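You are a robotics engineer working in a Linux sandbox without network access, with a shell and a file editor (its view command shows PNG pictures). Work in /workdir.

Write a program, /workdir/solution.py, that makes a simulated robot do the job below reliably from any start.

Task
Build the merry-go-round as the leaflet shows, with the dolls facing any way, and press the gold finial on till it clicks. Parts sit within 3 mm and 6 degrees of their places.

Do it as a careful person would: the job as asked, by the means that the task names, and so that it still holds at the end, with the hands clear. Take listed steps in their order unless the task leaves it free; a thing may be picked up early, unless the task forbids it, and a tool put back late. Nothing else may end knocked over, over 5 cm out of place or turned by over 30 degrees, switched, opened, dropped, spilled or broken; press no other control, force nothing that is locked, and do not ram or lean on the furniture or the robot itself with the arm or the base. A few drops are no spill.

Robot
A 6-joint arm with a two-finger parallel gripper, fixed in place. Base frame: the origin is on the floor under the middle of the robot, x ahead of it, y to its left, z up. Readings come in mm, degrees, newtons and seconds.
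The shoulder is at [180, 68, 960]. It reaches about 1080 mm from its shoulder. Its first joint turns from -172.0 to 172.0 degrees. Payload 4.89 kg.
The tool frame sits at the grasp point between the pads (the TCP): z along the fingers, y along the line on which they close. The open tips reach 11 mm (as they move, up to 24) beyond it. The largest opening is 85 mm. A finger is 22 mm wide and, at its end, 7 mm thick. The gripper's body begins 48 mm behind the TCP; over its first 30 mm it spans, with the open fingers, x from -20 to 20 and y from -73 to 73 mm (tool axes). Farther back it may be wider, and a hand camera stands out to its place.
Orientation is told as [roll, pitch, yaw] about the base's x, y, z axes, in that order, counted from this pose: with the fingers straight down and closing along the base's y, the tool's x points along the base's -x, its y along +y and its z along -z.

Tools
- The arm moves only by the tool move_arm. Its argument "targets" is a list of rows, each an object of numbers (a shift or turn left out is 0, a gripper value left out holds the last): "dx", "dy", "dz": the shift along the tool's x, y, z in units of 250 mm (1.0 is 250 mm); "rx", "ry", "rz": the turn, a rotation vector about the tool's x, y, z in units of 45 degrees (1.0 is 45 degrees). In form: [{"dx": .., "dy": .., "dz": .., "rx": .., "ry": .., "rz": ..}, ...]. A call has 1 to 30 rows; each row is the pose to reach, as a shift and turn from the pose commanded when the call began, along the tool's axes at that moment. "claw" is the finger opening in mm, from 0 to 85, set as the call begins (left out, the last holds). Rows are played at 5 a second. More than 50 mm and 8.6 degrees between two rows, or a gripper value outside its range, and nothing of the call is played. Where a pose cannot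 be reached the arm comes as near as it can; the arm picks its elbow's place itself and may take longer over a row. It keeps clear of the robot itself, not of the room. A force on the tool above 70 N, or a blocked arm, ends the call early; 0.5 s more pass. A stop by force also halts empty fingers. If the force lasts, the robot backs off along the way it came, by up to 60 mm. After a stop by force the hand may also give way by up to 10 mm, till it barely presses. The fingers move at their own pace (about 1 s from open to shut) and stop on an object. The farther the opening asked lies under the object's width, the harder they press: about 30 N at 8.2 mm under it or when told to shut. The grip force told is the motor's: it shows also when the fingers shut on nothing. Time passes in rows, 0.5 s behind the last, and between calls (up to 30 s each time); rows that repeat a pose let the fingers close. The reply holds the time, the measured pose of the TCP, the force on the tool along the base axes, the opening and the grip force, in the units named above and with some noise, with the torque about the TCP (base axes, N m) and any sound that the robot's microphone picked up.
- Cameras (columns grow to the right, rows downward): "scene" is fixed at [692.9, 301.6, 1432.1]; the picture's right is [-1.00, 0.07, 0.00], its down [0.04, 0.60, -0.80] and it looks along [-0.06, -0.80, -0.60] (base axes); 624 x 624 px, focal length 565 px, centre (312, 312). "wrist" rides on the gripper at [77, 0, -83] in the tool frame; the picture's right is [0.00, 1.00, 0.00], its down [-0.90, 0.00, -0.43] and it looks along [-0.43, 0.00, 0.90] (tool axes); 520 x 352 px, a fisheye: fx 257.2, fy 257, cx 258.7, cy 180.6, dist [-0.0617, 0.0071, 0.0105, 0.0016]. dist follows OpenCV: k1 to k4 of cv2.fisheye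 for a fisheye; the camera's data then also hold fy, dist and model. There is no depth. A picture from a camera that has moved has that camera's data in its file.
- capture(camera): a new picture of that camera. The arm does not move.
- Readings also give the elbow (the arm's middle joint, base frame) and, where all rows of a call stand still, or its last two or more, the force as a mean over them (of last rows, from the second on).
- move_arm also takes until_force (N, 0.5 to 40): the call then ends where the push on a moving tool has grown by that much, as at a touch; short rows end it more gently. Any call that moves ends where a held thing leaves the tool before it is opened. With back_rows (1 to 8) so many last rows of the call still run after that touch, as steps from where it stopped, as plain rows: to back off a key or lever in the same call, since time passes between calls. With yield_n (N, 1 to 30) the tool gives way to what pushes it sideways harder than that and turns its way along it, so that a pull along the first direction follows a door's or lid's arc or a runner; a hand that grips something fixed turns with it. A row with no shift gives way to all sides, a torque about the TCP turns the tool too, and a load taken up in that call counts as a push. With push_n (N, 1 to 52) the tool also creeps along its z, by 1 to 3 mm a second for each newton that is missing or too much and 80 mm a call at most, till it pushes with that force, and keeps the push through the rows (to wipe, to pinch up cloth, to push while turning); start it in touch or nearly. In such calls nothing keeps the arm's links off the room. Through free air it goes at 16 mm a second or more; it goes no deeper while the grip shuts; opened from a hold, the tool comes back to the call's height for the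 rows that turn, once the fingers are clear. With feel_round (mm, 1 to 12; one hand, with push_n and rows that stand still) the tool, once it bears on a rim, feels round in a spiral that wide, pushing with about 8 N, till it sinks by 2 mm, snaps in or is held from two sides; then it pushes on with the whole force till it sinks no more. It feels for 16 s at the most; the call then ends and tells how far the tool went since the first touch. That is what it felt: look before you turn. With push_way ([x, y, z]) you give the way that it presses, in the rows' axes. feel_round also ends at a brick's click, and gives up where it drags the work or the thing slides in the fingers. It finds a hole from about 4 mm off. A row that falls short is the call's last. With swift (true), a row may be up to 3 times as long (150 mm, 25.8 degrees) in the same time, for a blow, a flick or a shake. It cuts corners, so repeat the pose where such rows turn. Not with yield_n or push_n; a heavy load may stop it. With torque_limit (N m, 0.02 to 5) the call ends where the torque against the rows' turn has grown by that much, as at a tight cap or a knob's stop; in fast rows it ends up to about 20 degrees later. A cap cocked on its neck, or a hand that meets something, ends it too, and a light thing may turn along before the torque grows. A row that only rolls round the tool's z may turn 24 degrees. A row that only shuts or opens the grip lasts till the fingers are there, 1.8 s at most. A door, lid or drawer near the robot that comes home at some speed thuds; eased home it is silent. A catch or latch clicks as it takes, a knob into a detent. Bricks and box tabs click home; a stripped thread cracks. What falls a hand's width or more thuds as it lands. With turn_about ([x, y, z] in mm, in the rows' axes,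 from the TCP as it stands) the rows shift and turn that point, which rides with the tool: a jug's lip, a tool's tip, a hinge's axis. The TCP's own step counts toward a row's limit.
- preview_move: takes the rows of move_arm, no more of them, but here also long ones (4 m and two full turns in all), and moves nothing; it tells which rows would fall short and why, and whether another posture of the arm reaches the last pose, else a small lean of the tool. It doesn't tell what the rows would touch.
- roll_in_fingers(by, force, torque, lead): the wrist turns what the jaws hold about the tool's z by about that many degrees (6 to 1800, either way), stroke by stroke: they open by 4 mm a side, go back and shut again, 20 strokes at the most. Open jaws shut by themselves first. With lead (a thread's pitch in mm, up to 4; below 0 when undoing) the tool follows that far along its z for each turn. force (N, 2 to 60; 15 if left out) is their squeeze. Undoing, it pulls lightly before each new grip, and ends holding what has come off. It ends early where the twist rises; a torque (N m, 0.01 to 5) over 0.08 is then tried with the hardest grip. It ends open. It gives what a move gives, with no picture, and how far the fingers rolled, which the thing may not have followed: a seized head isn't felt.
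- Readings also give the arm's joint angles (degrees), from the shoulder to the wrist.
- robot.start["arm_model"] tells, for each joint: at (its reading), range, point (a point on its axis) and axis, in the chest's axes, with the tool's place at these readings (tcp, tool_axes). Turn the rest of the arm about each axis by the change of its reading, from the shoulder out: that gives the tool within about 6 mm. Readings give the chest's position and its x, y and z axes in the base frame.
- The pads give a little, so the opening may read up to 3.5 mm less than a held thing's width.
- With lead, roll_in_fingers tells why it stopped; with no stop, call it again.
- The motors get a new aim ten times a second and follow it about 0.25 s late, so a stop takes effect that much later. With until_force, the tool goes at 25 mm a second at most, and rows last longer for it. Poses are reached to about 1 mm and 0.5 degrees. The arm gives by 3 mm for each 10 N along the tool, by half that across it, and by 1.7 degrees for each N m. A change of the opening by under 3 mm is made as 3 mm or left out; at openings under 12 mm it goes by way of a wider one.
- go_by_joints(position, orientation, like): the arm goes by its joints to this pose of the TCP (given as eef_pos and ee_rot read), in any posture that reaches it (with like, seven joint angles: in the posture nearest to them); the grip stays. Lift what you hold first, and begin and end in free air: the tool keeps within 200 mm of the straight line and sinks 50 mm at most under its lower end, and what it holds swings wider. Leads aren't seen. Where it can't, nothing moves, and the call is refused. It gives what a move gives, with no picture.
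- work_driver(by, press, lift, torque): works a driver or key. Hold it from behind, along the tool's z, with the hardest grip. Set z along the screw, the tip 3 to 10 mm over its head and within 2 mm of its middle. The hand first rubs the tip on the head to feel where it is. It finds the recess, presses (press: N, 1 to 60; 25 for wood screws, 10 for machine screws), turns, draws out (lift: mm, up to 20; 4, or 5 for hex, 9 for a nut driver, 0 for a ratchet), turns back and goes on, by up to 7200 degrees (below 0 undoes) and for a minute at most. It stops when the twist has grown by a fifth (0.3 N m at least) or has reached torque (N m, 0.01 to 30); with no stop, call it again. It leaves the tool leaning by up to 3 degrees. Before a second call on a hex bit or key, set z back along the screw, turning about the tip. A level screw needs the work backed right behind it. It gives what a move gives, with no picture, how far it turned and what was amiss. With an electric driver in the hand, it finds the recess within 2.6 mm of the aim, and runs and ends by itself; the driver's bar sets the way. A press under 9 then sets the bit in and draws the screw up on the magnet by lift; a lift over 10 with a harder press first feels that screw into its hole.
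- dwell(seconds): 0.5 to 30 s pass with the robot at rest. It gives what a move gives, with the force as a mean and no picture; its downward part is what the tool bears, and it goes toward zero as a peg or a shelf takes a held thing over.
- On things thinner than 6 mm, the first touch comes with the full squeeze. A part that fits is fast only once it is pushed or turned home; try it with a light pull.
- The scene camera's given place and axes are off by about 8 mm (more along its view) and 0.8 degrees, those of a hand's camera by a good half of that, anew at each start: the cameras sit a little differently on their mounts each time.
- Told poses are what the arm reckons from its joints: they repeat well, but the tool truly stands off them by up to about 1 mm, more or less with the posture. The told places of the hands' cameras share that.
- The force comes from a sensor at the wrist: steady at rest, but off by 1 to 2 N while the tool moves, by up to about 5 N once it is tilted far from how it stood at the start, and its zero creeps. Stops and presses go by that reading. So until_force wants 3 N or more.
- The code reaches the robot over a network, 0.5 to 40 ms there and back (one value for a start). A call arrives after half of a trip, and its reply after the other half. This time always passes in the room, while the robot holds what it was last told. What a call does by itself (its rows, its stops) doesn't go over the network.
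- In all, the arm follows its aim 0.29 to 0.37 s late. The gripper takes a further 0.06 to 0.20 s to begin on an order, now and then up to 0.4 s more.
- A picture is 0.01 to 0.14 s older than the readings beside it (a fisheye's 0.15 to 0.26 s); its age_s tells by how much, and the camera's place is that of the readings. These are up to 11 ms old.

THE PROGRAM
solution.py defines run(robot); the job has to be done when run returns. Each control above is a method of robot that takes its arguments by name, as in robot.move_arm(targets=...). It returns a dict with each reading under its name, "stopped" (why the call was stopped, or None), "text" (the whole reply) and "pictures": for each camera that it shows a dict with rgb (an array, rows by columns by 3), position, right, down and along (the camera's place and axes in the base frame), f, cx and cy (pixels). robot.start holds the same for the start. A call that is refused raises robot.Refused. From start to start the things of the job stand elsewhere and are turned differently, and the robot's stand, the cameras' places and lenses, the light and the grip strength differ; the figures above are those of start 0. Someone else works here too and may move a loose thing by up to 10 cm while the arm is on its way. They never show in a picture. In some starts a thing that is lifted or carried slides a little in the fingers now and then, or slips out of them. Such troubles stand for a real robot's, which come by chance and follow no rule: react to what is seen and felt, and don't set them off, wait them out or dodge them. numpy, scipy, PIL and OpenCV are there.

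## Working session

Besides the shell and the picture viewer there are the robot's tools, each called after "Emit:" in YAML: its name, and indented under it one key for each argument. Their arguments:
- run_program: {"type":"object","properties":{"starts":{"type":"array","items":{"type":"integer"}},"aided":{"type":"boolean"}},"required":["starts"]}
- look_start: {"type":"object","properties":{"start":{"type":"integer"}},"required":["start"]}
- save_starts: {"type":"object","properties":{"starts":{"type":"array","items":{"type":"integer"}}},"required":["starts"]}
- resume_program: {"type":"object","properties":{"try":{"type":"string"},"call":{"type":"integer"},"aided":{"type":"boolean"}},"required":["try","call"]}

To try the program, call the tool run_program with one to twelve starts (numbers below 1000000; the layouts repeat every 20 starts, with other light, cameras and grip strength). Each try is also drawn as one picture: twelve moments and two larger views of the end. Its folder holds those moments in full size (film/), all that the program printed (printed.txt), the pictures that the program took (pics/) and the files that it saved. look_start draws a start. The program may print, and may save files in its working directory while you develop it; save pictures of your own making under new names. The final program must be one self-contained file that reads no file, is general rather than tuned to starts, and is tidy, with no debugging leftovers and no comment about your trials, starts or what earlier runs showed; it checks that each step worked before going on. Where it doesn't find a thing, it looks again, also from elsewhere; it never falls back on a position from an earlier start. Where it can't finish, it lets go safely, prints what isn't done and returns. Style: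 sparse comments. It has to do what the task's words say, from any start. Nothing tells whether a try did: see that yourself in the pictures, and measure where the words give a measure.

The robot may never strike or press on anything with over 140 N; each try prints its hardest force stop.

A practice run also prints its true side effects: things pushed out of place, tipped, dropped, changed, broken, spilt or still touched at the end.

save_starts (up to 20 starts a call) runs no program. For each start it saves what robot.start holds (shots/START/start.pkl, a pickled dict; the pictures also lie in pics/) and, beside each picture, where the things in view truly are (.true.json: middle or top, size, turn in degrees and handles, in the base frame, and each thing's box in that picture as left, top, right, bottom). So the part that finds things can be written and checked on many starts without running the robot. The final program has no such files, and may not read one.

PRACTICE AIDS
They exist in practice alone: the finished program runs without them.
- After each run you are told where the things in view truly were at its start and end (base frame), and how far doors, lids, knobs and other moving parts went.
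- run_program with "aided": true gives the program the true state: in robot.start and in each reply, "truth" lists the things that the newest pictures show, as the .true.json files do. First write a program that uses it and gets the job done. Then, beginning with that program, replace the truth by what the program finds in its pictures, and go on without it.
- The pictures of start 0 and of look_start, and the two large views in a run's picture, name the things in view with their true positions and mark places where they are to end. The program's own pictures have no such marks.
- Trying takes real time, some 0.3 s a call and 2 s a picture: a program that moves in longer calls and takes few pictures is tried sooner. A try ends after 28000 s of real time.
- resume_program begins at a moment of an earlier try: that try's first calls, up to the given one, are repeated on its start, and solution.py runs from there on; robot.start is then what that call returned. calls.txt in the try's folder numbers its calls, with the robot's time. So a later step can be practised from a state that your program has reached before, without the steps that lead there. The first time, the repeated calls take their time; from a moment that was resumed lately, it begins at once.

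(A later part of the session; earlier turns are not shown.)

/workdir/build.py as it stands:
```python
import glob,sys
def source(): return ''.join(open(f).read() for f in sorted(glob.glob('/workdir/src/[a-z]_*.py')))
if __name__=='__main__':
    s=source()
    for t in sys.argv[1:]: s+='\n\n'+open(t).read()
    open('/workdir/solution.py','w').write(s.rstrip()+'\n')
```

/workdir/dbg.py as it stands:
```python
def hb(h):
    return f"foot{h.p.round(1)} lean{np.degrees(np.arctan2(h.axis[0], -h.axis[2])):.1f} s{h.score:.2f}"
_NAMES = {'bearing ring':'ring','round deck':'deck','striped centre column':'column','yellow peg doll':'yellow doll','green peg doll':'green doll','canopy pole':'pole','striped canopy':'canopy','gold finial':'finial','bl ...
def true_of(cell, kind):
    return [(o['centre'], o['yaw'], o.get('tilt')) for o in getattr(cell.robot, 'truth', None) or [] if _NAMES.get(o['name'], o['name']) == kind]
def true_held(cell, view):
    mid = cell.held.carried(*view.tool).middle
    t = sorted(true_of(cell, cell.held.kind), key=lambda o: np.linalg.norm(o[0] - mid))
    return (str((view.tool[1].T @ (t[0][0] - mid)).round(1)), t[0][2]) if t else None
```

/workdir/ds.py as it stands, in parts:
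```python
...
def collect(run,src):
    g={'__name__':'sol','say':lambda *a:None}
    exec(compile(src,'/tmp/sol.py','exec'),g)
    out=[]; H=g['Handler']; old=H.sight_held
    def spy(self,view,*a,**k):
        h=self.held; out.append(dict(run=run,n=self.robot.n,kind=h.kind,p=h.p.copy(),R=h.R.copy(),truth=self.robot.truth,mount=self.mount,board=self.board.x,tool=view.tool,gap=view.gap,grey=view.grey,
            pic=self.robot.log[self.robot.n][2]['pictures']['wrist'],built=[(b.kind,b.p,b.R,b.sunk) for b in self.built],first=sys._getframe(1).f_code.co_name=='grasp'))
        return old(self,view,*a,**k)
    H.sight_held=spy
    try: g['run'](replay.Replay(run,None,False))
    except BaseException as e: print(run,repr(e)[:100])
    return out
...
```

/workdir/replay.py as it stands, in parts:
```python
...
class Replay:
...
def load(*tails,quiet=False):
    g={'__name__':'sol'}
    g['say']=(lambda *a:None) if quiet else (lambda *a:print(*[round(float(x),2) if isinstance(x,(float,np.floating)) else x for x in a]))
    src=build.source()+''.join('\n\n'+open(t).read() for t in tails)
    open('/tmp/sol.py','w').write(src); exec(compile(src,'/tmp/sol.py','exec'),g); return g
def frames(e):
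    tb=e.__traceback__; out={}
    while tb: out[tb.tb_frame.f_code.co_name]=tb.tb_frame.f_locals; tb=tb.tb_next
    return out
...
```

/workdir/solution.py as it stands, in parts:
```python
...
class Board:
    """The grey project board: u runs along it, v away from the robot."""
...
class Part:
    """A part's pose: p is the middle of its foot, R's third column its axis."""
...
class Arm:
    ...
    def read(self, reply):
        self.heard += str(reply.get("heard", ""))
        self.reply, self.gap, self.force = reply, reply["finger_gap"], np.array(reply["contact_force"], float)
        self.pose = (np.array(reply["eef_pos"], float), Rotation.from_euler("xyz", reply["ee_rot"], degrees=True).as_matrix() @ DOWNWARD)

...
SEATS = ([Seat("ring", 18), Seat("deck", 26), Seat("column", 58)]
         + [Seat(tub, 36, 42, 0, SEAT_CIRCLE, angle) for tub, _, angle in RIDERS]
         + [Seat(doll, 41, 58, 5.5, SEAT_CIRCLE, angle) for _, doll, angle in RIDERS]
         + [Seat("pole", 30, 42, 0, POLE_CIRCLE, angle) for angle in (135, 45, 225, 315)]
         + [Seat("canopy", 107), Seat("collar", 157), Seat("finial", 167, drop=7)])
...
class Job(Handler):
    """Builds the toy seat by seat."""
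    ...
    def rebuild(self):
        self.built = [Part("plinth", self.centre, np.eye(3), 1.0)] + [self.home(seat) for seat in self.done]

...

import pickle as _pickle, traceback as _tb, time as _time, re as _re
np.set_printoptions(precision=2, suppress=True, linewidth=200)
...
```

Emit:
run_program:
  starts: [25,27,30,31,33,35,38,39,40,41,46,17]
  aided: true

```text
start 25: the program ran to its end; ended at 878 s after 493 calls; force stops 0; side effects: none; picture: runs/015_start25/film.png
truly, at the start (base frame, mm): bearing ring middle [378.0, -902.0, 752.0], turned -135.0 degrees; round deck middle [771.0, -424.0, 764.0], turned -135.0 degrees; striped centre column middle [208.0, -685.0, 776.0], turned 54.0 degrees; red tub middle [615.0, -263.0, 759.0], turned -101.0 degrees; yellow peg doll middle [633.0, -687.0, 776.0], turned -1.0 degrees; canopy pole middle [831.0, -265.0, 790.0], turned -135.0 degrees; blue tub middle [720.0, -239.0, 759.0], turned 125.0 degrees; green peg doll middle [535.0, -687.0, 776.0], turned 6.0 degrees; canopy pole middle [863.0, -297.0, 790.0], turned -135.0 degrees; red tub middle [662.0, -335.0, 759.0], turned 106.0 degrees; yellow peg doll middle [360.0, -669.0, 776.0], turned -81.0 degrees; canopy pole middle [894.0, -329.0, 790.0], turned -135.0 degrees; blue tub middle [549.0, -415.0, 759.0], turned 28.0 degrees; green peg doll middle [282.0, -712.0, 776.0], turned -11.0 degrees; canopy pole middle [926.0, -361.0, 790.0], turned -135.0 degrees; striped canopy middle [440.0, -772.0, 773.0], turned 133.0 degrees
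truly, at the end (base frame, mm): round deck middle [602.0, -580.0, 790.0], turned -134.0 degrees; yellow peg doll middle [640.0, -539.0, 817.0], turned -35.0 degrees; canopy pole middle [678.0, -579.0, 820.0], turned 111.0 degrees; blue tub middle [561.0, -541.0, 795.0], turned 111.0 degrees; green peg doll middle [561.0, -541.0, 817.0], turned -51.0 degrees; red tub middle [641.0, -540.0, 795.0], turned 112.0 degrees; canopy pole middle [600.0, -504.0, 820.0], turned -160.0 degrees; striped canopy middle [601.0, -580.0, 880.0], turned 166.0 degrees; blue collar middle [601.0, -580.0, 910.0], turned -141.0 degrees; gold finial middle [601.0, -580.0, 933.0], turned -120.0 degrees; grey project board middle [569.0, -548.0, 752.0], turned -135.0 degrees; merry-go-round plinth middle [601.0, -580.0, 837.0], turned -135.0 degrees
red tub: it has slid in the fingers
The merry-go-round is built.

start 27: the program ran to its end; ended at 936 s after 529 calls; force stops 0; side effects: none; picture: runs/015_start27/film.png
truly, at the start (base frame, mm): bearing ring middle [254.0, -555.0, 752.0], turned 41.0 degrees; round deck middle [822.0, -325.0, 764.0], turned -41.0 degrees; striped centre column middle [343.0, -691.0, 776.0], turned 57.0 degrees; red tub middle [813.0, -40.0, 759.0], turned -56.0 degrees; yellow peg doll middle [571.0, -352.0, 776.0], turned -148.0 degrees; canopy pole middle [902.0, -124.0, 790.0], turned -135.0 degrees; blue tub middle [755.0, -141.0, 759.0], turned 2.0 degrees; green peg doll middle [506.0, -442.0, 776.0], turned 162.0 degrees; canopy pole middle [933.0, -156.0, 790.0], turned -135.0 degrees; red tub middle [735.0, -213.0, 759.0], turned 134.0 degrees; yellow peg doll middle [365.0, -543.0, 776.0], turned 44.0 degrees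; canopy pole middle [965.0, -187.0, 790.0], turned -135.0 degrees; blue tub middle [668.0, -250.0, 759.0], turned -179.0 degrees; green peg doll middle [321.0, -563.0, 776.0], turned -135.0 degrees; canopy pole middle [997.0, -219.0, 790.0], turned -135.0 degrees; striped canopy middle [532.0, -632.0, 773.0], turned -50.0 degrees
truly, at the end (base frame, mm): round deck middle [672.0, -438.0, 790.0], turned -135.0 degrees; yellow peg doll middle [632.0, -478.0, 817.0], turned -129.0 degrees; blue tub middle [632.0, -399.0, 795.0], turned -13.0 degrees; red tub middle [632.0, -478.0, 795.0], turned 109.0 degrees; canopy pole middle [672.0, -362.0, 820.0], turned -160.0 degrees; canopy pole middle [595.0, -438.0, 820.0], turned -169.0 degrees; striped canopy middle [672.0, -438.0, 880.0], turned -75.0 degrees; blue collar middle [671.0, -438.0, 910.0], turned -30.0 degrees; gold finial middle [671.0, -438.0, 933.0], turned -133.0 degrees; grey project board middle [640.0, -407.0, 752.0], turned -135.0 degrees
ring: it has slid in the fingers
red tub: a move was stopped in row 4: the held thing left the tool; the commanded pose is now the measured one
The merry-go-round is built.

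start 30: the program ran to its end; ended at 934 s after 535 calls; force stops 0; side effects: none; picture: runs/015_start30/film.png
truly, at the start (base frame, mm): bearing ring middle [487.0, -851.0, 752.0], turned 108.0 degrees; round deck middle [841.0, -354.0, 764.0], turned -135.0 degrees; striped centre column middle [309.0, -687.0, 776.0], turned -46.0 degrees; red tub middle [653.0, -205.0, 756.0], turned 173.0 degrees; yellow peg doll middle [547.0, -429.0, 776.0], turned -63.0 degrees; canopy pole middle [902.0, -195.0, 790.0], turned -135.0 degrees; blue tub middle [803.0, -209.0, 759.0], turned -63.0 degrees; green peg doll middle [499.0, -513.0, 776.0], turned -129.0 degrees; canopy pole middle [933.0, -226.0, 790.0], turned -135.0 degrees; red tub middle [721.0, -241.0, 759.0], turned -135.0 degrees; yellow peg doll middle [365.0, -590.0, 776.0], turned -135.0 degrees; canopy pole middle [965.0, -258.0, 790.0], turned -135.0 degrees; blue tub middle [614.0, -386.0, 759.0], turned 25.0 degrees; green peg doll middle [360.0, -656.0, 776.0], turned 15.0 degrees; canopy pole middle [997.0, -290.0, 790.0], turned -135.0 degrees; striped canopy middle [513.0, -682.0, 773.0], turned -135.0 degrees
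truly, at the end (base frame, mm): round deck middle [672.0, -510.0, 790.0], turned 135.0 degrees; red tub middle [633.0, -549.0, 795.0], turned 120.0 degrees; yellow peg doll middle [632.0, -550.0, 817.0], turned -91.0 degrees; blue tub middle [632.0, -470.0, 795.0], turned -78.0 degrees; canopy pole middle [672.0, -586.0, 820.0], turned -49.0 degrees; canopy pole middle [672.0, -434.0, 820.0], turned -167.0 degrees; canopy pole middle [596.0, -510.0, 820.0], turned -168.0 degrees; striped canopy middle [671.0, -510.0, 880.0], turned -135.0 degrees; blue collar middle [672.0, -509.0, 910.0], turned -94.0 degrees; gold finial middle [346.0, -828.0, 753.0], turned -129.0 degrees; grey project board middle [640.0, -477.0, 752.0], turned -135.0 degrees; merry-go-round plinth middle [672.0, -510.0, 837.0], turned -135.0 degrees
ring: it has slid in the fingers
yellow doll: a move was stopped in row 4: the held thing left the tool; the commanded pose is now the measured one
pole: it has slid in the fingers
finial: the hand cannot get at it
finial: the hand cannot get at it
finial: the hand cannot get at it
finial: the hand cannot get at it
finial: the hand cannot get at it
finial: the hand cannot get at it
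finial: the hand cannot get at it
finial: the hand cannot get at it
Stopped: the finial could not be fitted.
Not done: finial.

start 31: the program ran to its end; ended at 876 s after 518 calls; force stops 0; side effects: none; picture: runs/015_start31/film.png
truly, at the start (base frame, mm): bearing ring middle [307.0, -760.0, 752.0], turned -135.0 degrees; round deck middle [701.0, -292.0, 764.0], turned -173.0 degrees; striped centre column middle [256.0, -734.0, 776.0], turned 120.0 degrees; red tub middle [702.0, -12.0, 759.0], turned -118.0 degrees; yellow peg doll middle [576.0, -568.0, 776.0], turned -96.0 degrees; canopy pole middle [760.0, -124.0, 790.0], turned -135.0 degrees; blue tub middle [633.0, -117.0, 759.0], turned -135.0 degrees; green peg doll middle [368.0, -393.0, 776.0], turned -18.0 degrees; canopy pole middle [792.0, -156.0, 790.0], turned -135.0 degrees; red tub middle [580.0, -170.0, 759.0], turned -135.0 degrees; yellow peg doll middle [489.0, -552.0, 776.0], turned -160.0 degrees; canopy pole middle [824.0, -188.0, 790.0], turned -135.0 degrees; blue tub middle [469.0, -332.0, 759.0], turned -34.0 degrees; green peg doll middle [208.0, -577.0, 776.0], turned -139.0 degrees; canopy pole middle [856.0, -219.0, 790.0], turned -135.0 degrees; striped canopy middle [371.0, -612.0, 773.0], turned -135.0 degrees
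truly, at the end (base frame, mm): round deck middle [531.0, -439.0, 790.0], turned 136.0 degrees; blue tub middle [490.0, -401.0, 795.0], turned 102.0 degrees; canopy pole middle [532.0, -515.0, 820.0], turned -144.0 degrees; red tub middle [491.0, -479.0, 795.0], turned -139.0 degrees; yellow peg doll middle [491.0, -480.0, 817.0], turned -134.0 degrees; canopy pole middle [529.0, -363.0, 820.0], turned -164.0 degrees; green peg doll middle [489.0, -401.0, 817.0], turned -85.0 degrees; canopy pole middle [454.0, -440.0, 820.0], turned 170.0 degrees; striped canopy middle [531.0, -439.0, 880.0], turned -134.0 degrees; blue collar middle [530.0, -439.0, 910.0], turned 17.0 degrees; gold finial middle [530.0, -439.0, 933.0], turned -118.0 degrees; grey project board middle [498.0, -407.0, 752.0], turned -135.0 degrees; merry-go-round plinth middle [530.0, -439.0, 837.0], turned -135.0 degrees
pole: it has slid in the fingers
The merry-go-round is built.

start 33: the program ran to its end; ended at 888 s after 551 calls; force stops 0; side effects: none; picture: runs/015_start33/film.png
truly, at the start (base frame, mm): bearing ring middle [344.0, -871.0, 752.0], turned 136.0 degrees; round deck middle [687.0, -375.0, 764.0], turned 48.0 degrees; striped centre column middle [220.0, -794.0, 776.0], turned -17.0 degrees; red tub middle [746.0, -105.0, 757.0], turned 154.0 degrees; yellow peg doll middle [380.0, -449.0, 776.0], turned 19.0 degrees; canopy pole middle [760.0, -195.0, 790.0], turned -135.0 degrees; blue tub middle [655.0, -202.0, 759.0], turned 20.0 degrees; green peg doll middle [596.0, -593.0, 776.0], turned 17.0 degrees; canopy pole middle [792.0, -226.0, 790.0], turned -135.0 degrees; red tub middle [613.0, -255.0, 759.0], turned -112.0 degrees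; yellow peg doll middle [310.0, -552.0, 776.0], turned 87.0 degrees; canopy pole middle [824.0, -258.0, 790.0], turned -135.0 degrees; blue tub middle [525.0, -344.0, 759.0], turned -13.0 degrees; green peg doll middle [141.0, -720.0, 776.0], turned 141.0 degrees; canopy pole middle [856.0, -290.0, 790.0], turned -135.0 degrees; striped canopy middle [371.0, -682.0, 773.0], turned -135.0 degrees
truly, at the end (base frame, mm): round deck middle [531.0, -509.0, 790.0], turned 45.0 degrees; striped centre column middle [531.0, -509.0, 834.0], turned -74.0 degrees; red tub middle [571.0, -469.0, 795.0], turned 110.0 degrees; yellow peg doll middle [492.0, -548.0, 817.0], turned 3.0 degrees; canopy pole middle [607.0, -509.0, 820.0], turned 142.0 degrees; blue tub middle [491.0, -469.0, 795.0], turned 15.0 degrees; green peg doll middle [492.0, -469.0, 817.0], turned -113.0 degrees; canopy pole middle [531.0, -585.0, 820.0], turned -169.0 degrees; red tub middle [491.0, -548.0, 795.0], turned -117.0 degrees; yellow peg doll middle [570.0, -469.0, 817.0], turned 98.0 degrees; canopy pole middle [531.0, -433.0, 820.0], turned -160.0 degrees; blue tub middle [571.0, -548.0, 795.0], turned 32.0 degrees; green peg doll middle [571.0, -548.0, 817.0], turned 148.0 degrees; canopy pole middle [455.0, -509.0, 820.0], turned 159.0 degrees; striped canopy middle [308.0, -556.0, 773.0], turned -135.0 degrees; blue collar middle [272.0, -763.0, 753.0], turned -103.0 degrees
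column: it has slid in the fingers
pole: it has slid in the fingers
pole: the hand cannot get at it
pole: the hand cannot get at it
pole: the hand cannot get at it
pole: the hand cannot get at it
pole: the hand cannot get at it
pole: the hand cannot get at it
pole: the hand cannot get at it
Stopped: the pole could not be fitted.
Not done: pole, canopy, collar, finial.

start 35: the program ran to its end; ended at 866 s after 535 calls; force stops 0; side effects: none; picture: runs/015_start35/film.png
truly, at the start (base frame, mm): bearing ring middle [114.0, -569.0, 752.0], turned 63.0 degrees; round deck middle [677.0, -312.0, 764.0], turned 49.0 degrees; striped centre column middle [341.0, -773.0, 776.0], turned -143.0 degrees; red tub middle [699.0, -19.0, 759.0], turned -46.0 degrees; yellow peg doll middle [324.0, -456.0, 776.0], turned 41.0 degrees; canopy pole middle [760.0, -124.0, 790.0], turned -135.0 degrees; blue tub middle [660.0, -137.0, 759.0], turned -115.0 degrees; green peg doll middle [514.0, -575.0, 776.0], turned -26.0 degrees; canopy pole middle [792.0, -156.0, 790.0], turned -135.0 degrees; red tub middle [580.0, -170.0, 759.0], turned -135.0 degrees; yellow peg doll middle [279.0, -473.0, 776.0], turned -72.0 degrees; canopy pole middle [824.0, -188.0, 790.0], turned -135.0 degrees; blue tub middle [506.0, -268.0, 759.0], turned 170.0 degrees; green peg doll middle [224.0, -723.0, 776.0], turned 132.0 degrees; canopy pole middle [856.0, -219.0, 790.0], turned -135.0 degrees; striped canopy middle [371.0, -612.0, 773.0], turned -135.0 degrees
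truly, at the end (base frame, mm): round deck middle [531.0, -438.0, 790.0], turned 45.0 degrees; blue tub middle [490.0, -399.0, 795.0], turned 180.0 degrees; canopy pole middle [531.0, -515.0, 820.0], turned 21.0 degrees; red tub middle [491.0, -477.0, 795.0], turned 140.0 degrees; yellow peg doll middle [491.0, -478.0, 817.0], turned -78.0 degrees; canopy pole middle [530.0, -362.0, 820.0], turned -160.0 degrees; blue tub middle [570.0, -478.0, 795.0], turned 149.0 degrees; green peg doll middle [490.0, -399.0, 817.0], turned -177.0 degrees; canopy pole middle [454.0, -439.0, 820.0], turned 161.0 degrees; striped canopy middle [530.0, -439.0, 880.0], turned -135.0 degrees; blue collar middle [530.0, -439.0, 910.0], turned 175.0 degrees; gold finial middle [530.0, -439.0, 934.0], turned -106.0 degrees; grey project board middle [498.0, -407.0, 752.0], turned -135.0 degrees; merry-go-round plinth middle [530.0, -439.0, 837.0], turned -135.0 degrees
The merry-go-round is built.

start 38: the program ran to its end; ended at 372 s after 203 calls; force stops 0; side effects: none; picture: runs/015_start38/film.png
truly, at the start (base frame, mm): bearing ring middle [272.0, -866.0, 752.0], turned -135.0 degrees; round deck middle [665.0, -389.0, 764.0], turned -135.0 degrees; striped centre column middle [117.0, -634.0, 776.0], turned -74.0 degrees; red tub middle [828.0, -262.0, 758.0], turned 91.0 degrees; yellow peg doll middle [315.0, -547.0, 776.0], turned -100.0 degrees; canopy pole middle [725.0, -230.0, 790.0], turned -135.0 degrees; blue tub middle [620.0, -216.0, 759.0], turned 54.0 degrees; green peg doll middle [428.0, -418.0, 776.0], turned -95.0 degrees; canopy pole middle [757.0, -262.0, 790.0], turned -135.0 degrees; red tub middle [573.0, -287.0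, 759.0], turned -163.0 degrees; yellow peg doll middle [337.0, -504.0, 776.0], turned -152.0 degrees; canopy pole middle [788.0, -293.0, 790.0], turned -135.0 degrees; blue tub middle [470.0, -352.0, 759.0], turned 30.0 degrees; green peg doll middle [208.0, -840.0, 776.0], turned 141.0 degrees; canopy pole middle [820.0, -325.0, 790.0], turned -135.0 degrees; striped canopy middle [336.0, -718.0, 773.0], turned -135.0 degrees
truly, at the end (base frame, mm): round deck middle [495.0, -545.0, 790.0], turned -135.0 degrees; striped centre column middle [496.0, -544.0, 834.0], turned -75.0 degrees; red tub middle [829.0, -262.0, 757.0], turned 91.0 degrees; yellow peg doll middle [315.0, -547.0, 776.0], turned -100.0 degrees; canopy pole middle [669.0, -321.0, 790.0], turned -135.0 degrees; blue tub middle [620.0, -216.0, 759.0], turned 54.0 degrees; green peg doll middle [428.0, -418.0, 776.0], turned -95.0 degrees; canopy pole middle [726.0, -393.0, 790.0], turned -144.0 degrees; red tub middle [456.0, -585.0, 795.0], turned 173.0 degrees; yellow peg doll middle [337.0, -504.0, 776.0], turned -152.0 degrees; canopy pole middle [583.0, -321.0, 790.0], turned -144.0 degrees; blue tub middle [470.0, -352.0, 759.0], turned 30.0 degrees; green peg doll middle [208.0, -840.0, 776.0], turned 141.0 degrees; canopy pole middle [634.0, -413.0, 790.0], turned -145.0 degrees; striped canopy middle [336.0, -718.0, 773.0], turned -135.0 degrees; blue collar middle [118.0, -759.0, 753.0], turned -176.0 degrees
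red tub: it has slid in the fingers
red tub: the hand cannot get at it
red tub: the hand cannot get at it
red tub: the hand cannot get at it
red tub: the hand cannot get at it
red tub: the hand cannot get at it
red tub: the hand cannot get at it
red tub: the hand cannot get at it
Stopped: the red tub could not be fitted.
Not done: red tub, blue tub, blue tub, yellow doll, yellow doll, green doll, green doll, pole, pole, pole, pole, canopy, collar, finial.

start 39: the program ran to its end; ended at 848 s after 486 calls; force stops 0; side effects: none; picture: runs/015_start39/film.png
truly, at the start (base frame, mm): bearing ring middle [339.0, -774.0, 752.0], turned 3.0 degrees; round deck middle [700.0, -283.0, 764.0], turned -135.0 degrees; striped centre column middle [194.0, -561.0, 776.0], turned 79.0 degrees; red tub middle [675.0, -25.0, 759.0], turned -162.0 degrees; yellow peg doll middle [368.0, -368.0, 776.0], turned -52.0 degrees; canopy pole middle [760.0, -124.0, 790.0], turned -135.0 degrees; blue tub middle [633.0, -117.0, 759.0], turned -135.0 degrees; green peg doll middle [362.0, -420.0, 776.0], turned 10.0 degrees; canopy pole middle [792.0, -156.0, 790.0], turned -135.0 degrees; red tub middle [566.0, -200.0, 759.0], turned -105.0 degrees; yellow peg doll middle [310.0, -471.0, 776.0], turned -160.0 degrees; canopy pole middle [824.0, -188.0, 790.0], turned -135.0 degrees; blue tub middle [422.0, -344.0, 759.0], turned -1.0 degrees; green peg doll middle [102.0, -572.0, 776.0], turned -162.0 degrees; canopy pole middle [856.0, -219.0, 790.0], turned -135.0 degrees; striped canopy middle [371.0, -612.0, 773.0], turned -135.0 degrees
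truly, at the end (base frame, mm): round deck middle [531.0, -439.0, 790.0], turned -135.0 degrees; red tub middle [570.0, -399.0, 795.0], turned 134.0 degrees; blue tub middle [491.0, -399.0, 795.0], turned -169.0 degrees; canopy pole middle [530.0, -362.0, 820.0], turned -158.0 degrees; striped canopy middle [530.0, -439.0, 880.0], turned -134.0 degrees; blue collar middle [530.0, -439.0, 910.0], turned 29.0 degrees; gold finial middle [530.0, -439.0, 933.0], turned 90.0 degrees; grey project board middle [498.0, -407.0, 752.0], turned -135.0 degrees
deck: a move was stopped in row 7: the held thing left the tool; the commanded pose is now the measured one
The merry-go-round is built.

start 40: the program ran to its end; ended at 884 s after 534 calls; force stops 0; side effects: none; picture: runs/015_start40/film.png
truly, at the start (base frame, mm): bearing ring middle [490.0, -858.0, 752.0], turned 162.0 degrees; round deck middle [841.0, -354.0, 764.0], turned -135.0 degrees; striped centre column middle [274.0, -746.0, 768.0], turned -176.0 degrees; red tub middle [691.0, -210.0, 759.0], turned 145.0 degrees; yellow peg doll middle [389.0, -621.0, 776.0], turned -158.0 degrees; canopy pole middle [902.0, -194.0, 790.0], turned -135.0 degrees; blue tub middle [774.0, -187.0, 759.0], turned -135.0 degrees; green peg doll middle [471.0, -495.0, 776.0], turned -152.0 degrees; canopy pole middle [933.0, -226.0, 790.0], turned -135.0 degrees; red tub middle [742.0, -267.0, 759.0], turned 126.0 degrees; yellow peg doll middle [458.0, -567.0, 776.0], turned -150.0 degrees; canopy pole middle [965.0, -258.0, 790.0], turned -135.0 degrees; blue tub middle [528.0, -433.0, 759.0], turned -92.0 degrees; green peg doll middle [417.0, -771.0, 776.0], turned -27.0 degrees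; canopy pole middle [997.0, -290.0, 790.0], turned -135.0 degrees; striped canopy middle [513.0, -682.0, 773.0], turned -135.0 degrees
truly, at the end (base frame, mm): round deck middle [672.0, -509.0, 790.0], turned -136.0 degrees; red tub middle [632.0, -548.0, 795.0], turned 119.0 degrees; blue tub middle [633.0, -469.0, 795.0], turned -151.0 degrees; canopy pole middle [671.0, -585.0, 820.0], turned -21.0 degrees; yellow peg doll middle [631.0, -548.0, 817.0], turned -167.0 degrees; canopy pole middle [673.0, -433.0, 820.0], turned -161.0 degrees; green peg doll middle [634.0, -469.0, 817.0], turned -7.0 degrees; canopy pole middle [596.0, -508.0, 820.0], turned -162.0 degrees; striped canopy middle [671.0, -509.0, 880.0], turned -136.0 degrees; blue collar middle [672.0, -509.0, 910.0], turned 130.0 degrees; gold finial middle [672.0, -509.0, 933.0], turned -112.0 degrees; grey project board middle [640.0, -477.0, 752.0], turned -135.0 degrees; merry-go-round plinth middle [672.0, -509.0, 837.0], turned -135.0 degrees
canopy: a move was stopped in row 7: the held thing left the tool; the commanded pose is now the measured one
The merry-go-round is built.

start 41: the program ran to its end; ended at 834 s after 490 calls; force stops 0; side effects: none; picture: runs/015_start41/film.png
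truly, at the start (base frame, mm): bearing ring middle [239.0, -789.0, 752.0], turned -121.0 degrees; round deck middle [691.0, -328.0, 764.0], turned -59.0 degrees; striped centre column middle [153.0, -598.0, 776.0], turned -14.0 degrees; red tub middle [598.0, -121.0, 756.0], turned -47.0 degrees; yellow peg doll middle [369.0, -475.0, 776.0], turned 74.0 degrees; canopy pole middle [760.0, -195.0, 790.0], turned -135.0 degrees; blue tub middle [633.0, -188.0, 759.0], turned -135.0 degrees; green peg doll middle [391.0, -426.0, 776.0], turned 0.0 degrees; canopy pole middle [792.0, -226.0, 790.0], turned -135.0 degrees; red tub middle [580.0, -241.0, 759.0], turned -135.0 degrees; yellow peg doll middle [246.0, -595.0, 776.0], turned -115.0 degrees; canopy pole middle [824.0, -258.0, 790.0], turned -135.0 degrees; blue tub middle [462.0, -385.0, 759.0], turned -27.0 degrees; green peg doll middle [142.0, -697.0, 776.0], turned 45.0 degrees; canopy pole middle [856.0, -290.0, 790.0], turned -135.0 degrees; striped canopy middle [371.0, -682.0, 773.0], turned -135.0 degrees
truly, at the end (base frame, mm): round deck middle [530.0, -509.0, 790.0], turned -134.0 degrees; blue tub middle [490.0, -470.0, 795.0], turned -149.0 degrees; red tub middle [569.0, -468.0, 795.0], turned -129.0 degrees; yellow peg doll middle [569.0, -468.0, 817.0], turned -109.0 degrees; canopy pole middle [529.0, -433.0, 820.0], turned -159.0 degrees; striped canopy middle [530.0, -509.0, 880.0], turned -134.0 degrees; blue collar middle [530.0, -509.0, 910.0], turned -14.0 degrees; gold finial middle [530.0, -509.0, 933.0], turned -110.0 degrees; grey project board middle [498.0, -477.0, 752.0], turned -135.0 degrees
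pole: it has slid in the fingers
The merry-go-round is built.

start 46: the program ran to its end; ended at 986 s after 603 calls; force stops 0; side effects: none; picture: runs/015_start46/film.png
truly, at the start (base frame, mm): bearing ring middle [362.0, -812.0, 752.0], turned -52.0 degrees; round deck middle [735.0, -318.0, 764.0], turned -135.0 degrees; striped centre column middle [177.0, -756.0, 754.0], turned -41.0 degrees; red tub middle [684.0, -62.0, 759.0], turned 59.0 degrees; yellow peg doll middle [298.0, -536.0, 776.0], turned -130.0 degrees; canopy pole middle [795.0, -159.0, 790.0], turned -135.0 degrees; blue tub middle [668.0, -152.0, 759.0], turned -135.0 degrees; green peg doll middle [503.0, -344.0, 776.0], turned 139.0 degrees; canopy pole middle [827.0, -191.0, 790.0], turned -135.0 degrees; red tub middle [615.0, -205.0, 759.0], turned -135.0 degrees; yellow peg doll middle [247.0, -569.0, 776.0], turned -135.0 degrees; canopy pole middle [859.0, -223.0, 790.0], turned -135.0 degrees; blue tub middle [576.0, -289.0, 759.0], turned -90.0 degrees; green peg doll middle [180.0, -611.0, 776.0], turned -7.0 degrees; canopy pole middle [891.0, -255.0, 790.0], turned -135.0 degrees; striped canopy middle [407.0, -647.0, 773.0], turned -135.0 degrees
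truly, at the end (base frame, mm): round deck middle [566.0, -474.0, 790.0], turned -134.0 degrees; red tub middle [605.0, -434.0, 795.0], turned 35.0 degrees; blue tub middle [526.0, -435.0, 795.0], turned -159.0 degrees; canopy pole middle [642.0, -473.0, 820.0], turned -132.0 degrees; yellow peg doll middle [605.0, -434.0, 817.0], turned -74.0 degrees; canopy pole middle [565.0, -398.0, 820.0], turned -150.0 degrees; striped canopy middle [566.0, -474.0, 880.0], turned -134.0 degrees; blue collar middle [566.0, -473.0, 910.0], turned -63.0 degrees; gold finial middle [566.0, -474.0, 933.0], turned -100.0 degrees; grey project board middle [534.0, -442.0, 752.0], turned -135.0 degrees
pole: it has slid in the fingers
pole: it has slid in the fingers
finial: it has slid in the fingers
The merry-go-round is built.

start 17: the program ran to its end; ended at 979 s after 623 calls; force stops 0; side effects: none; picture: runs/015_start17/film.png
truly, at the start (base frame, mm): bearing ring middle [347.0, -817.0, 752.0], turned 158.0 degrees; round deck middle [792.0, -406.0, 764.0], turned -79.0 degrees; striped centre column middle [199.0, -714.0, 776.0], turned 155.0 degrees; red tub middle [925.0, -212.0, 757.0], turned 24.0 degrees; yellow peg doll middle [435.0, -555.0, 776.0], turned 136.0 degrees; canopy pole middle [866.0, -230.0, 790.0], turned -135.0 degrees; blue tub middle [748.0, -198.0, 759.0], turned 149.0 degrees; green peg doll middle [374.0, -633.0, 776.0], turned -20.0 degrees; canopy pole middle [898.0, -262.0, 790.0], turned -135.0 degrees; red tub middle [686.0, -276.0, 759.0], turned -135.0 degrees; yellow peg doll middle [447.0, -506.0, 776.0], turned -139.0 degrees; canopy pole middle [930.0, -293.0, 790.0], turned -135.0 degrees; blue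 tub middle [528.0, -482.0, 759.0], turned -74.0 degrees; green peg doll middle [314.0, -687.0, 776.0], turned -161.0 degrees; canopy pole middle [962.0, -325.0, 790.0], turned -135.0 degrees; striped canopy middle [491.0, -712.0, 773.0], turned -141.0 degrees
truly, at the end (base frame, mm): round deck middle [637.0, -545.0, 790.0], turned -45.0 degrees; red tub middle [676.0, -505.0, 795.0], turned -71.0 degrees; blue tub middle [597.0, -504.0, 795.0], turned 159.0 degrees; canopy pole middle [637.0, -468.0, 820.0], turned -160.0 degrees; striped canopy middle [636.0, -544.0, 880.0], turned -135.0 degrees; blue collar middle [636.0, -544.0, 910.0], turned -164.0 degrees; gold finial middle [636.0, -544.0, 933.0], turned -172.0 degrees; grey project board middle [605.0, -513.0, 752.0], turned -135.0 degrees
red tub: it has slid in the fingers
finial: it does not go home
The merry-go-round is built.
```

```bash
cd /workdir
./py audit.py 015 2>&1 | grep -v "moved canopy pole.*tcp dist 1[5-7]\|left hand canopy pole \(.*\) -> \1" | cut -c1-230
```

```text
== 015_start17 t 979.2 calls 624 pics 94 misses [19] SLID 1 red tub: it has slid in the fingers | finial: it does not go home | The merry-go-round is built.
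   end: 16 parts; off: [] {'d deck': 0, 'column': 0, 'canopy': 0} maxF (12, 616)
== 015_start25 t 877.5 calls 494 pics 88 misses [1, 1] SLID 1 red tub: it has slid in the fingers | The merry-go-round is built.
   #114-115 slid red tub [-1.3  0.3 20.9] -> [-1.6 -0.1 16.8] tilt 0 0 down [-0. -0.  1.]
   end: 16 parts; off: [] {'d deck': 1, 'column': 1, 'canopy': 1} maxF (14, 486)
== 015_start27 t 935.9 calls 530 pics 100 misses [1, 1, 1] SLID 1 ring: it has slid in the fingers | red tub: a move was stopped in row 4: the held thing left the tool; the commanded pose is now the measured one | The merry-go-rou
   #33-34 slid bearing ring [-9.7  0.7 21. ] -> [-12.9   1.   22. ] tilt 0 1 down [-0.8  0.   0.6]
   #159-160 left hand red tub [814. -40. 833.] -> [802. -87. 759.] tilt 0 gap 31.3
   end: 16 parts; off: [] {'d deck': 0, 'column': 0, 'canopy': 0} maxF (19, 522)
== 015_start30 t 934.2 calls 536 pics 112 misses [] SLID 3  it | finial: the hand cannot get at it | finial: the hand cannot get at it | finial: the hand cannot get at it | finial: the hand cannot get at it | finial: the hand cann
   #80-81 slid round deck [-11.5  -0.3  25.2] -> [-12.8  -0.   28.4] tilt 0 47 down [-0.2  0.6  0.8]
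   #254-255 left hand yellow peg doll [ 364. -589.  848.] -> [ 363. -591.  776.] tilt 0 gap 10.7
   end: 16 parts; off: [] {'d deck': 0, 'column': 0, 'canopy': 0} maxF (5, 485)
== 015_start31 t 876.3 calls 519 pics 88 misses [4, 3] SLID 1 pole: it has slid in the fingers | The merry-go-round is built.
   end: 16 parts; off: [] {'d deck': 1, 'column': 1, 'canopy': 1} maxF (15, 511)
== 015_start33 t 887.7 calls 552 pics 84 misses [1, 1, 1, 3] SLID 2 le: the hand cannot get at it | pole: the hand cannot get at it | pole: the hand cannot get at it | pole: the hand cannot get at it | pole: the hand cannot get at
   #371-372 left hand blue tub [ 491. -469.  795.] -> [ 491. -469.  795.] tilt 0 gap 22.0
   #520-521 moved canopy pole [ 527. -432.  820.] -> [ 530. -433.  820.] tilt 1 1 tcp dist 110
   end: 16 parts; off: [('striped canopy', array([ 308., -556.,  773.]), 0, 551)] {'d deck': 0, 'column': 1, 'canopy': 0} maxF (4, 472)
== 015_start35 t 866.3 calls 536 pics 82 misses [1, 1, 1, 3, 1, 4] SLID 0 The merry-go-round is built.
   end: 16 parts; off: [] {'d deck': 0, 'column': 0, 'canopy': 0} maxF (13, 522)
== 015_start38 t 371.9 calls 204 pics 31 misses [1, 3] SLID 1 cannot get at it | red tub: the hand cannot get at it | red tub: the hand cannot get at it | red tub: the hand cannot get at it | Stopped: the red tub could not be fitt
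   end: 16 parts; off: 12 {'d deck': 0, 'column': 0, 'canopy': 0} maxF (6, 66)
== 015_start39 t 848.2 calls 487 pics 86 misses [1, 1] SLID 0 deck: a move was stopped in row 7: the held thing left the tool; the commanded pose is now the measured one | The merry-go-round is built.
   #51-52 left hand round deck [ 700. -283.  764.] -> [ 699. -282.  764.] tilt 0 gap 20.7
   end: 16 parts; off: [] {'d deck': 0, 'column': 0, 'canopy': 1} maxF (17, 479)
== 015_start40 t 884.1 calls 535 pics 87 misses [6, 1, 4] SLID 0 canopy: a move was stopped in row 7: the held thing left the tool; the commanded pose is now the measured one | The merry-go-round is built.
   #424-425 left hand striped canopy [ 512. -682.  773.] -> [ 512. -682.  773.] tilt 0 gap 22.8
   end: 16 parts; off: [] {'d deck': -1, 'column': -1, 'canopy': -1} maxF (12, 527)
== 015_start41 t 834.3 calls 491 pics 84 misses [1, 5, 1] SLID 1 pole: it has slid in the fingers | The merry-go-round is built.
   end: 16 parts; off: [] {'d deck': 1, 'column': 1, 'canopy': 1} maxF (11, 483)
== 015_start46 t 986.3 calls 604 pics 99 misses [6, 4] SLID 4 pole: it has slid in the fingers | pole: it has slid in the fingers | finial: it has slid in the fingers | The merry-go-round is built.
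   #328-329 moved canopy pole [ 542. -292.  790.] -> [ 584. -281.  753.] tilt 6 90 tcp dist 72
   end: 16 parts; off: [] {'d deck': 1, 'column': -29, 'canopy': 1} maxF (18, 596)
```

```bash
cd /workdir; f() { grep -v "^  #\|stock\|lined\|^toy" $1 | cut -c1-210; }; echo 38; f runs/015_start38/trace.txt | tail -42 | head -32; echo 33; f runs/015_start33/trace.txt | tail -52 | grep -v "^sits" | head -28
```

```text
38
  sunk [ -0.1   -0.25 164.96] misses 0
  sunk [ -0.07   0.1  164.44] misses 1
  sunk [  0.23   0.27 165.04] misses 2
  sunk [-0.17 -0.17 25.54] misses 3
sits deck 0.0 s 0.82 off [ 0.19 -0.01 -0.64] tilt 0.28 turn 0.0
===== Seat(kind='column', foot=58, entry=178.0, drop=0.0, radius=0.0, angle=0.0) 89
pick column upright [ 117.26 -636.1   748.15] s 0.87 cost 18.14 foot[-27.6  -0.   19.5] lean58.0 s0.87
held foot[-26.9  -0.   20.1] lean57.6 s0.87 | firm foot[-26.6   0.3  20.8] lean57.5 s0.74 0.71 | best foot[-26.6   0.3  20.8] lean57.5 s0.74 0.71 | true ('[ 1.1 -0.8  0.5]', 0)
held foot[-26.9  -0.   20.1] lean57.6 s0.87 | firm foot[-26.6   0.2  20.7] lean57.5 s0.65 0.62 | best foot[-26.6   0.2  20.7] lean57.5 s0.65 0.62 | true ('[ 0.8 -0.8  0.6]', 0)
  sunk [ 0.26 -0.21 58.01] misses 0
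sits column 0.0 s 0.72 off [-0.15  0.87  0.02] tilt 1.16 turn -0.01
===== Seat(kind='red tub', foot=36, entry=42, drop=0, radius=56.0, angle=0) 114
pick red tub upright [ 572.91 -287.37  748.19] s 0.82 cost 6.8 foot[-2.   0.  31.3] lean0.0 s0.82
held foot[-3.4 -0.  32.2] lean-0.1 s0.82 | firm foot[-3.6  0.3 32.1] lean0.2 s0.81 0.81 | best foot[-3.6  0.3 32.1] lean0.2 s0.81 0.81 | true ('[ 0.4  0.  -0.3]', 0)
held foot[-3.4 -0.  32.2] lean-0.1 s0.82 | firm foot[-3.4  0.3 32.3] lean-0.2 s0.53 0.53 | best foot[-3.4  0.3 32.3] lean-0.2 s0.53 0.53 | true ('[-0.5 -0.4  0.5]', 1)
  sunk [ 0.29 -0.56 34.66] misses 0
sits red tub 0 s 0.8 off [-0.56 -0.74 -1.68] tilt 0.57 turn 
===== Seat(kind='red tub', foot=36, entry=42, drop=0, radius=56.0, angle=180) 138
pick pole upright [ 790.13 -293.55  748.23] s 0.66 cost 11.72 foot[-14.9   0.   59.5] lean15.0 s0.66
held foot[-14.7   0.   59.8] lean15.0 s0.66 | firm foot[-14.8   0.1  59.8] lean15.1 s0.23 0.23 | best foot[-17.4   0.1  64.3] lean17.0 s0.47 0.25 | true ('[ 2.4 -0.7 -4.8]', 0)
SLID
TROUBLE red tub it has slid in the fingers
===== Seat(kind='red tub', foot=36, entry=42, drop=0, radius=56.0, angle=180) 154
pick pole upright [ 821.5  -325.6   748.25] s 0.69 cost 3.91 foot[-14.9  -0.   59.5] lean15.0 s0.69
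held foot[-14.8   0.   59.8] lean14.9 s0.69 | firm foot[-15.3   0.2  59.7] lean15.0 s0.52 0.51 | best foot[-15.3   0.2  59.7] lean15.0 s0.52 0.51 | true ('[ 0.7 -0.6  0.3]', 0)
pick pole upright [ 757.73 -262.18  748.22] s 0.72 cost 4.98 foot[-14.9  -0.   59.5] lean15.0 s0.72
held foot[-14.9  -0.   60. ] lean14.7 s0.72 | firm foot[-15.3  -0.   59.8] lean14.7 s0.43 0.42 | best foot[-15.3  -0.   59.8] lean14.7 s0.43 0.42 | true ('[ 0.2 -0.8  0.1]', 0)
pick pole upright [ 724.43 -230.18  748.24] s 0.71 cost 4.52 foot[-14.9  -0.   59.5] lean15.0 s0.71
held foot[-16.  -0.  60.] lean14.9 s0.71 | firm foot[-16.5  -0.1  59.9] lean15.3 s0.33 0.32 | best foot[-16.5  -0.1  59.9] lean15.3 s0.33 0.32 | true ('[ 0.6 -0.5 -0.5]', 0)
TROUBLE red tub the hand cannot get at it
===== Seat(kind='red tub', foot=36, entry=42, drop=0, radius=56.0, angle=180) 202
TROUBLE red tub the hand cannot get at it
33
  sunk [-0.07 -0.61 37.53] misses 2
  sunk [-0.46  0.09 28.62] misses 3
===== Seat(kind='pole', foot=30, entry=42, drop=0, radius=76.0, angle=45) 454
pick pole upright [ 792.36 -226.12  748.31] s 0.72 cost 9.65 foot[-14.9  -0.   59.5] lean15.0 s0.72
held foot[-15.1   0.   59.2] lean14.8 s0.72 | firm foot[-15.7   0.1  59. ] lean14.9 s0.24 0.23 | best foot[-15.7   0.1  59. ] lean14.9 s0.24 0.23 | true ('[ 0.7 -0.1 -0.1]', 0)
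held foot[-15.1   0.   59.2] lean14.8 s0.72 | firm foot[-15.4   0.2  59.1] lean14.9 s0.32 0.31 | best foot[-15.4   0.2  59.1] lean14.9 s0.32 0.31 | true ('[ 0.3 -0.1  0.3]', 0)
  sunk [ 0.05 -0.33 28.14] misses 0
===== Seat(kind='pole', foot=30, entry=42, drop=0, radius=76.0, angle=225) 478
pick pole upright [ 824.24 -257.99  748.33] s 0.76 cost 8.88 foot[14.9 -0.  59.5] lean-15.0 s0.76
held foot[13.6  0.  59.7] lean-14.7 s0.76 | firm foot[13.   0.4 59.8] lean-14.6 s0.55 0.53 | best foot[13.   0.4 59.8] lean-14.6 s0.55 0.53 | true ('[ 0.3 -0.5  0.1]', 0)
held foot[13.6  0.  59.7] lean-14.7 s0.76 | firm foot[13.4  0.5 59.8] lean-14.7 s0.70 0.7 | best foot[13.4  0.5 59.8] lean-14.7 s0.70 0.7 | true ('[ 0.3 -0.1 -0.2]', 1)
  sunk [-0.14 -0.13 28.65] misses 0
===== Seat(kind='pole', foot=30, entry=42, drop=0, radius=76.0, angle=315) 502
pick pole upright [ 855.83 -290.23  748.34] s 0.72 cost 7.12 foot[-14.9  -0.   59.5] lean15.0 s0.72
held foot[-14.2   0.   59. ] lean14.9 s0.72 | firm foot[-14.9   0.1  58.8] lean15.2 s0.41 0.39 | best foot[-14.9   0.1  58.8] lean15.2 s0.41 0.39 | true ('[0.2 0.5 0.4]', 0)
held foot[-14.2   0.   59. ] lean14.9 s0.72 | firm foot[-14.8   0.2  58.9] lean15.3 s0.30 0.3 | best foot[-14.8   0.2  58.9] lean15.3 s0.30 0.3 | true ('[0.3 0.2 0.8]', 0)
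  sunk [ 0.51 -0.21 28.56] misses 0
   found pole lying [ 492.75 -712.94  748.83] 0.43
===== Seat(kind='pole', foot=30, entry=42, drop=0, radius=76.0, angle=225) 534
pick canopy upright [ 370.7  -681.93  748.3 ] s 0.91 cost 3.37 foot[-2.   0.  61.6] lean0.0 s0.91
held foot[-1.4 -0.  61.7] lean0.1 s0.91 | firm foot[-1.4  0.1 61.8] lean0.2 s0.83 0.82 | best foot[-1.4  0.1 61.8] lean0.2 s0.83 0.82 | true ('[ 0.2 -0.5  0.5]', 0)
TROUBLE pole the hand cannot get at it
===== Seat(kind='pole', foot=30, entry=42, drop=0, radius=76.0, angle=225) 550
TROUBLE pole the hand cannot get at it
===== Seat(kind='pole', foot=30, entry=42, drop=0, radius=76.0, angle=225) 550
TROUBLE pole the hand cannot get at it
===== Seat(kind='pole', foot=30, entry=42, drop=0, radius=76.0, angle=225) 550
TROUBLE pole the hand cannot get at it
```

View /workdir/runs/015_start38/film.png

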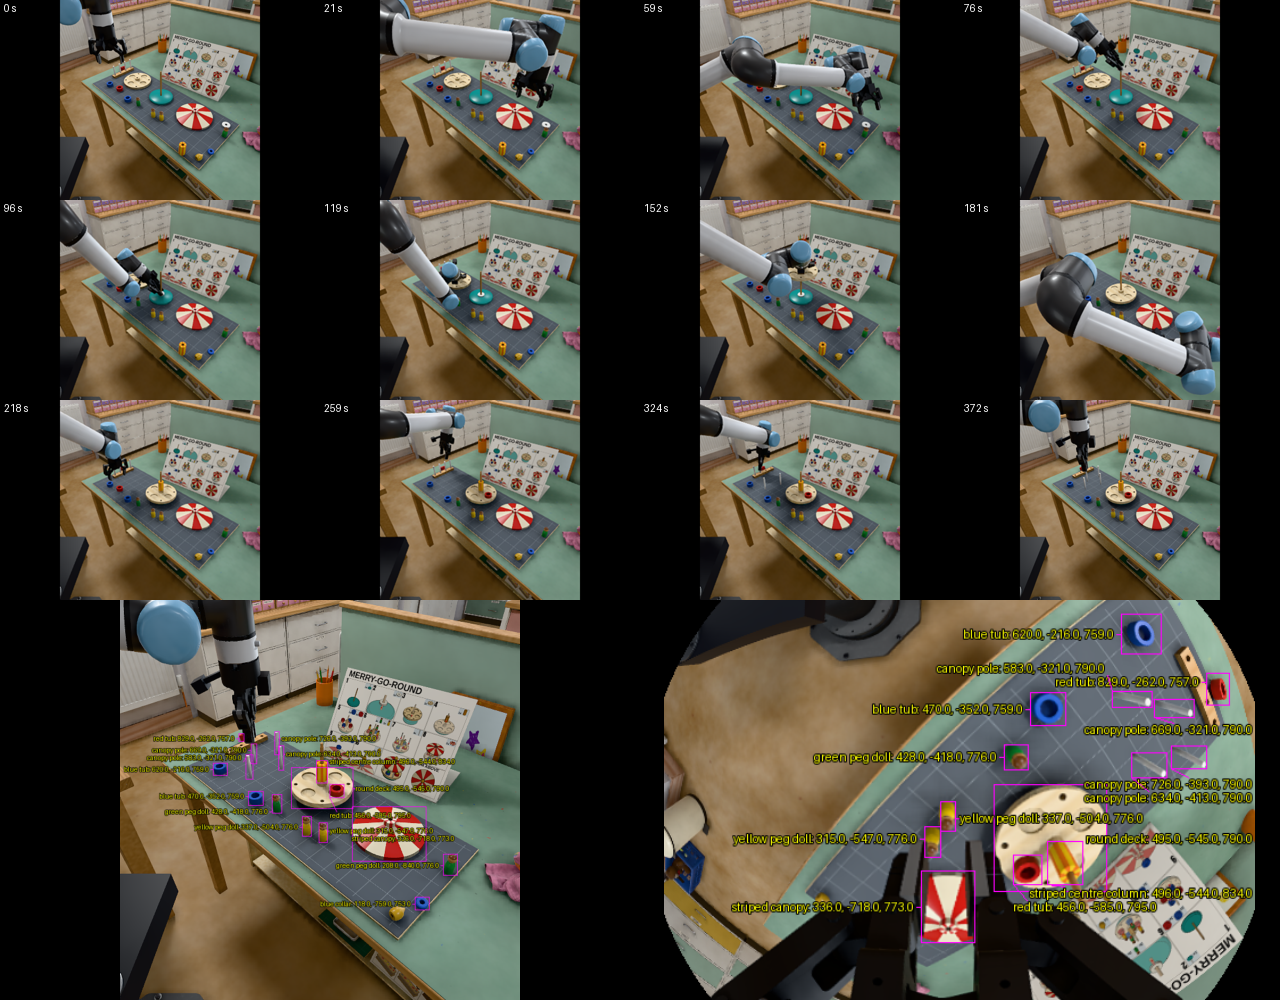

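```bash
cd /workdir; cat > st.py <<'E'
"""st.py RUN N SNAP: replays with a source snapshot up to call N and pickles the job's state (plain data)"""
import sys,pickle,replay,numpy as np
run,n=sys.argv[1],int(sys.argv[2])
src=open(f'runs/{run}/solution.py').read().split('import pickle as _pickle')[0]
g={'__name__':'sol','say':lambda *a:None}; exec(compile(src,'/tmp/sol_st.py','exec'),g)
r=replay.Replay(run,n,False)
try: g['run'](r)
except replay.End as e: fr=replay.frames(e)
j=fr['run']['job']; P=lambda p:p and (p.kind,p.p,p.R,p.score,p.stance,p.sunk)
pickle.dump(dict(start=r.start,board=j.board.x,mount=j.mount,loose=[P(p) for p in j.loose],held=P(j.held),done=[g['SEATS'].index(s) for s in j.done],centre=j.centre,turn=j.turn,fixtures=j.fixtures,rack=j.rack,aim=j.arm.aim,pose=j.arm.pose,gap=j.arm.gap,grey=j.grey,truth=r.truth),open(f'runs/{run}/state{n}.pkl','wb'))
E
cat >> dev.py <<'E'
def say(*a): print(*[round(float(x),2) if isinstance(x,(float,np.floating)) else x for x in a])
exec(open('/workdir/dbg.py').read())
def jobat(run,n):
    S=pickle.load(open(f'/workdir/runs/{run}/state{n}.pkl','rb'))
    class R: start=S['start']; truth=S['truth']; n=0
    j=Job(R); j.board=Board(S['board']); j.mount=S['mount']; j.loose=[Part(*p) for p in S['loose']]; j.held=S['held'] and Part(*S['held']); j.done=[SEATS[i] for i in S['done']]
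    j.centre,j.turn,j.fixtures,j.rack,j.grey=S['centre'],S['turn'],S['fixtures'],S['rack'],S['grey']; j.arm.aim,j.arm.pose,j.arm.gap=S['aim'],S['pose'],S['gap']; j.rebuild(); return j
E
grep -n "=====.*finial" runs/015_start30/trace.txt | head -2; (./py st.py 015_start38 138 & ./py st.py 015_start30 $(grep "=====.*finial" runs/015_start30/trace.txt | head -1 | awk '{print $NF}'); wait); ls runs/015_start3[08]/state*; grep "stock red tub" runs/015_start38/trace.txt | grep "\[ *8[0-9][0-9]" | head; grep "finial" runs/015_start30/trace.txt | grep "stock\|pick\|found" | tail -5;  grep -v "^  #\|stock\|lined\|^toy" runs/015_start30/trace.txt | cut -c1-200 | grep -A12 "=====.*finial" | head -14
```

```text
735:===== Seat(kind='finial', foot=167, entry=178.0, drop=7, radius=0.0, angle=0.0) 492
746:===== Seat(kind='finial', foot=167, entry=178.0, drop=7, radius=0.0, angle=0.0) 498
ring: it has slid in the fingers
yellow doll: a move was stopped in row 4: the held thing left the tool; the commanded pose is now the measured one
pole: it has slid in the fingers
finial: the hand cannot get at it
runs/015_start30/state492.pkl
runs/015_start38/state138.pkl
   stock red tub [ 809.61 -262.08  763.73] -> [ 817.79 -255.38  773.03] 0.54
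   stock red tub [ 817.79 -255.38  773.03] -> [ 820.29 -256.05  774.7 ] 0.59
   stock red tub [ 820.29 -256.05  774.7 ] -> [ 816.92 -251.43  771.  ] 0.45
   stock finial [ 355.78 -839.66  751.16] -> [ 356.58 -838.7   751.63] 0.77
===== Seat(kind='finial', foot=167, entry=178.0, drop=7, radius=0.0, angle=0.0) 492
TROUBLE finial the hand cannot get at it
sits canopy 0.0 s 0.63 off [-0.05  0.26 -0.66] tilt 0.38 turn -0.0
sits collar 0.0 s 0.74 off [ 0.24  0.75 -0.91] tilt 0.65 turn 
===== Seat(kind='finial', foot=167, entry=178.0, drop=7, radius=0.0, angle=0.0) 498
TROUBLE finial the hand cannot get at it
sits canopy 0.0 s 0.67 off [-0.22  0.18 -0.97] tilt 0.41 turn 0.0
sits collar 0.0 s 0.76 off [ 0.08  0.79 -1.14] tilt 1.05 turn 
===== Seat(kind='finial', foot=167, entry=178.0, drop=7, radius=0.0, angle=0.0) 504
TROUBLE finial the hand cannot get at it
sits canopy 0.0 s 0.64 off [-0.02  0.11 -0.75] tilt 0.19 turn 0.0
sits collar 0.0 s 0.74 off [ 0.29  0.68 -0.97] tilt 1.63 turn 
===== Seat(kind='finial', foot=167, entry=178.0, drop=7, radius=0.0, angle=0.0) 510
TROUBLE finial the hand cannot get at it
```

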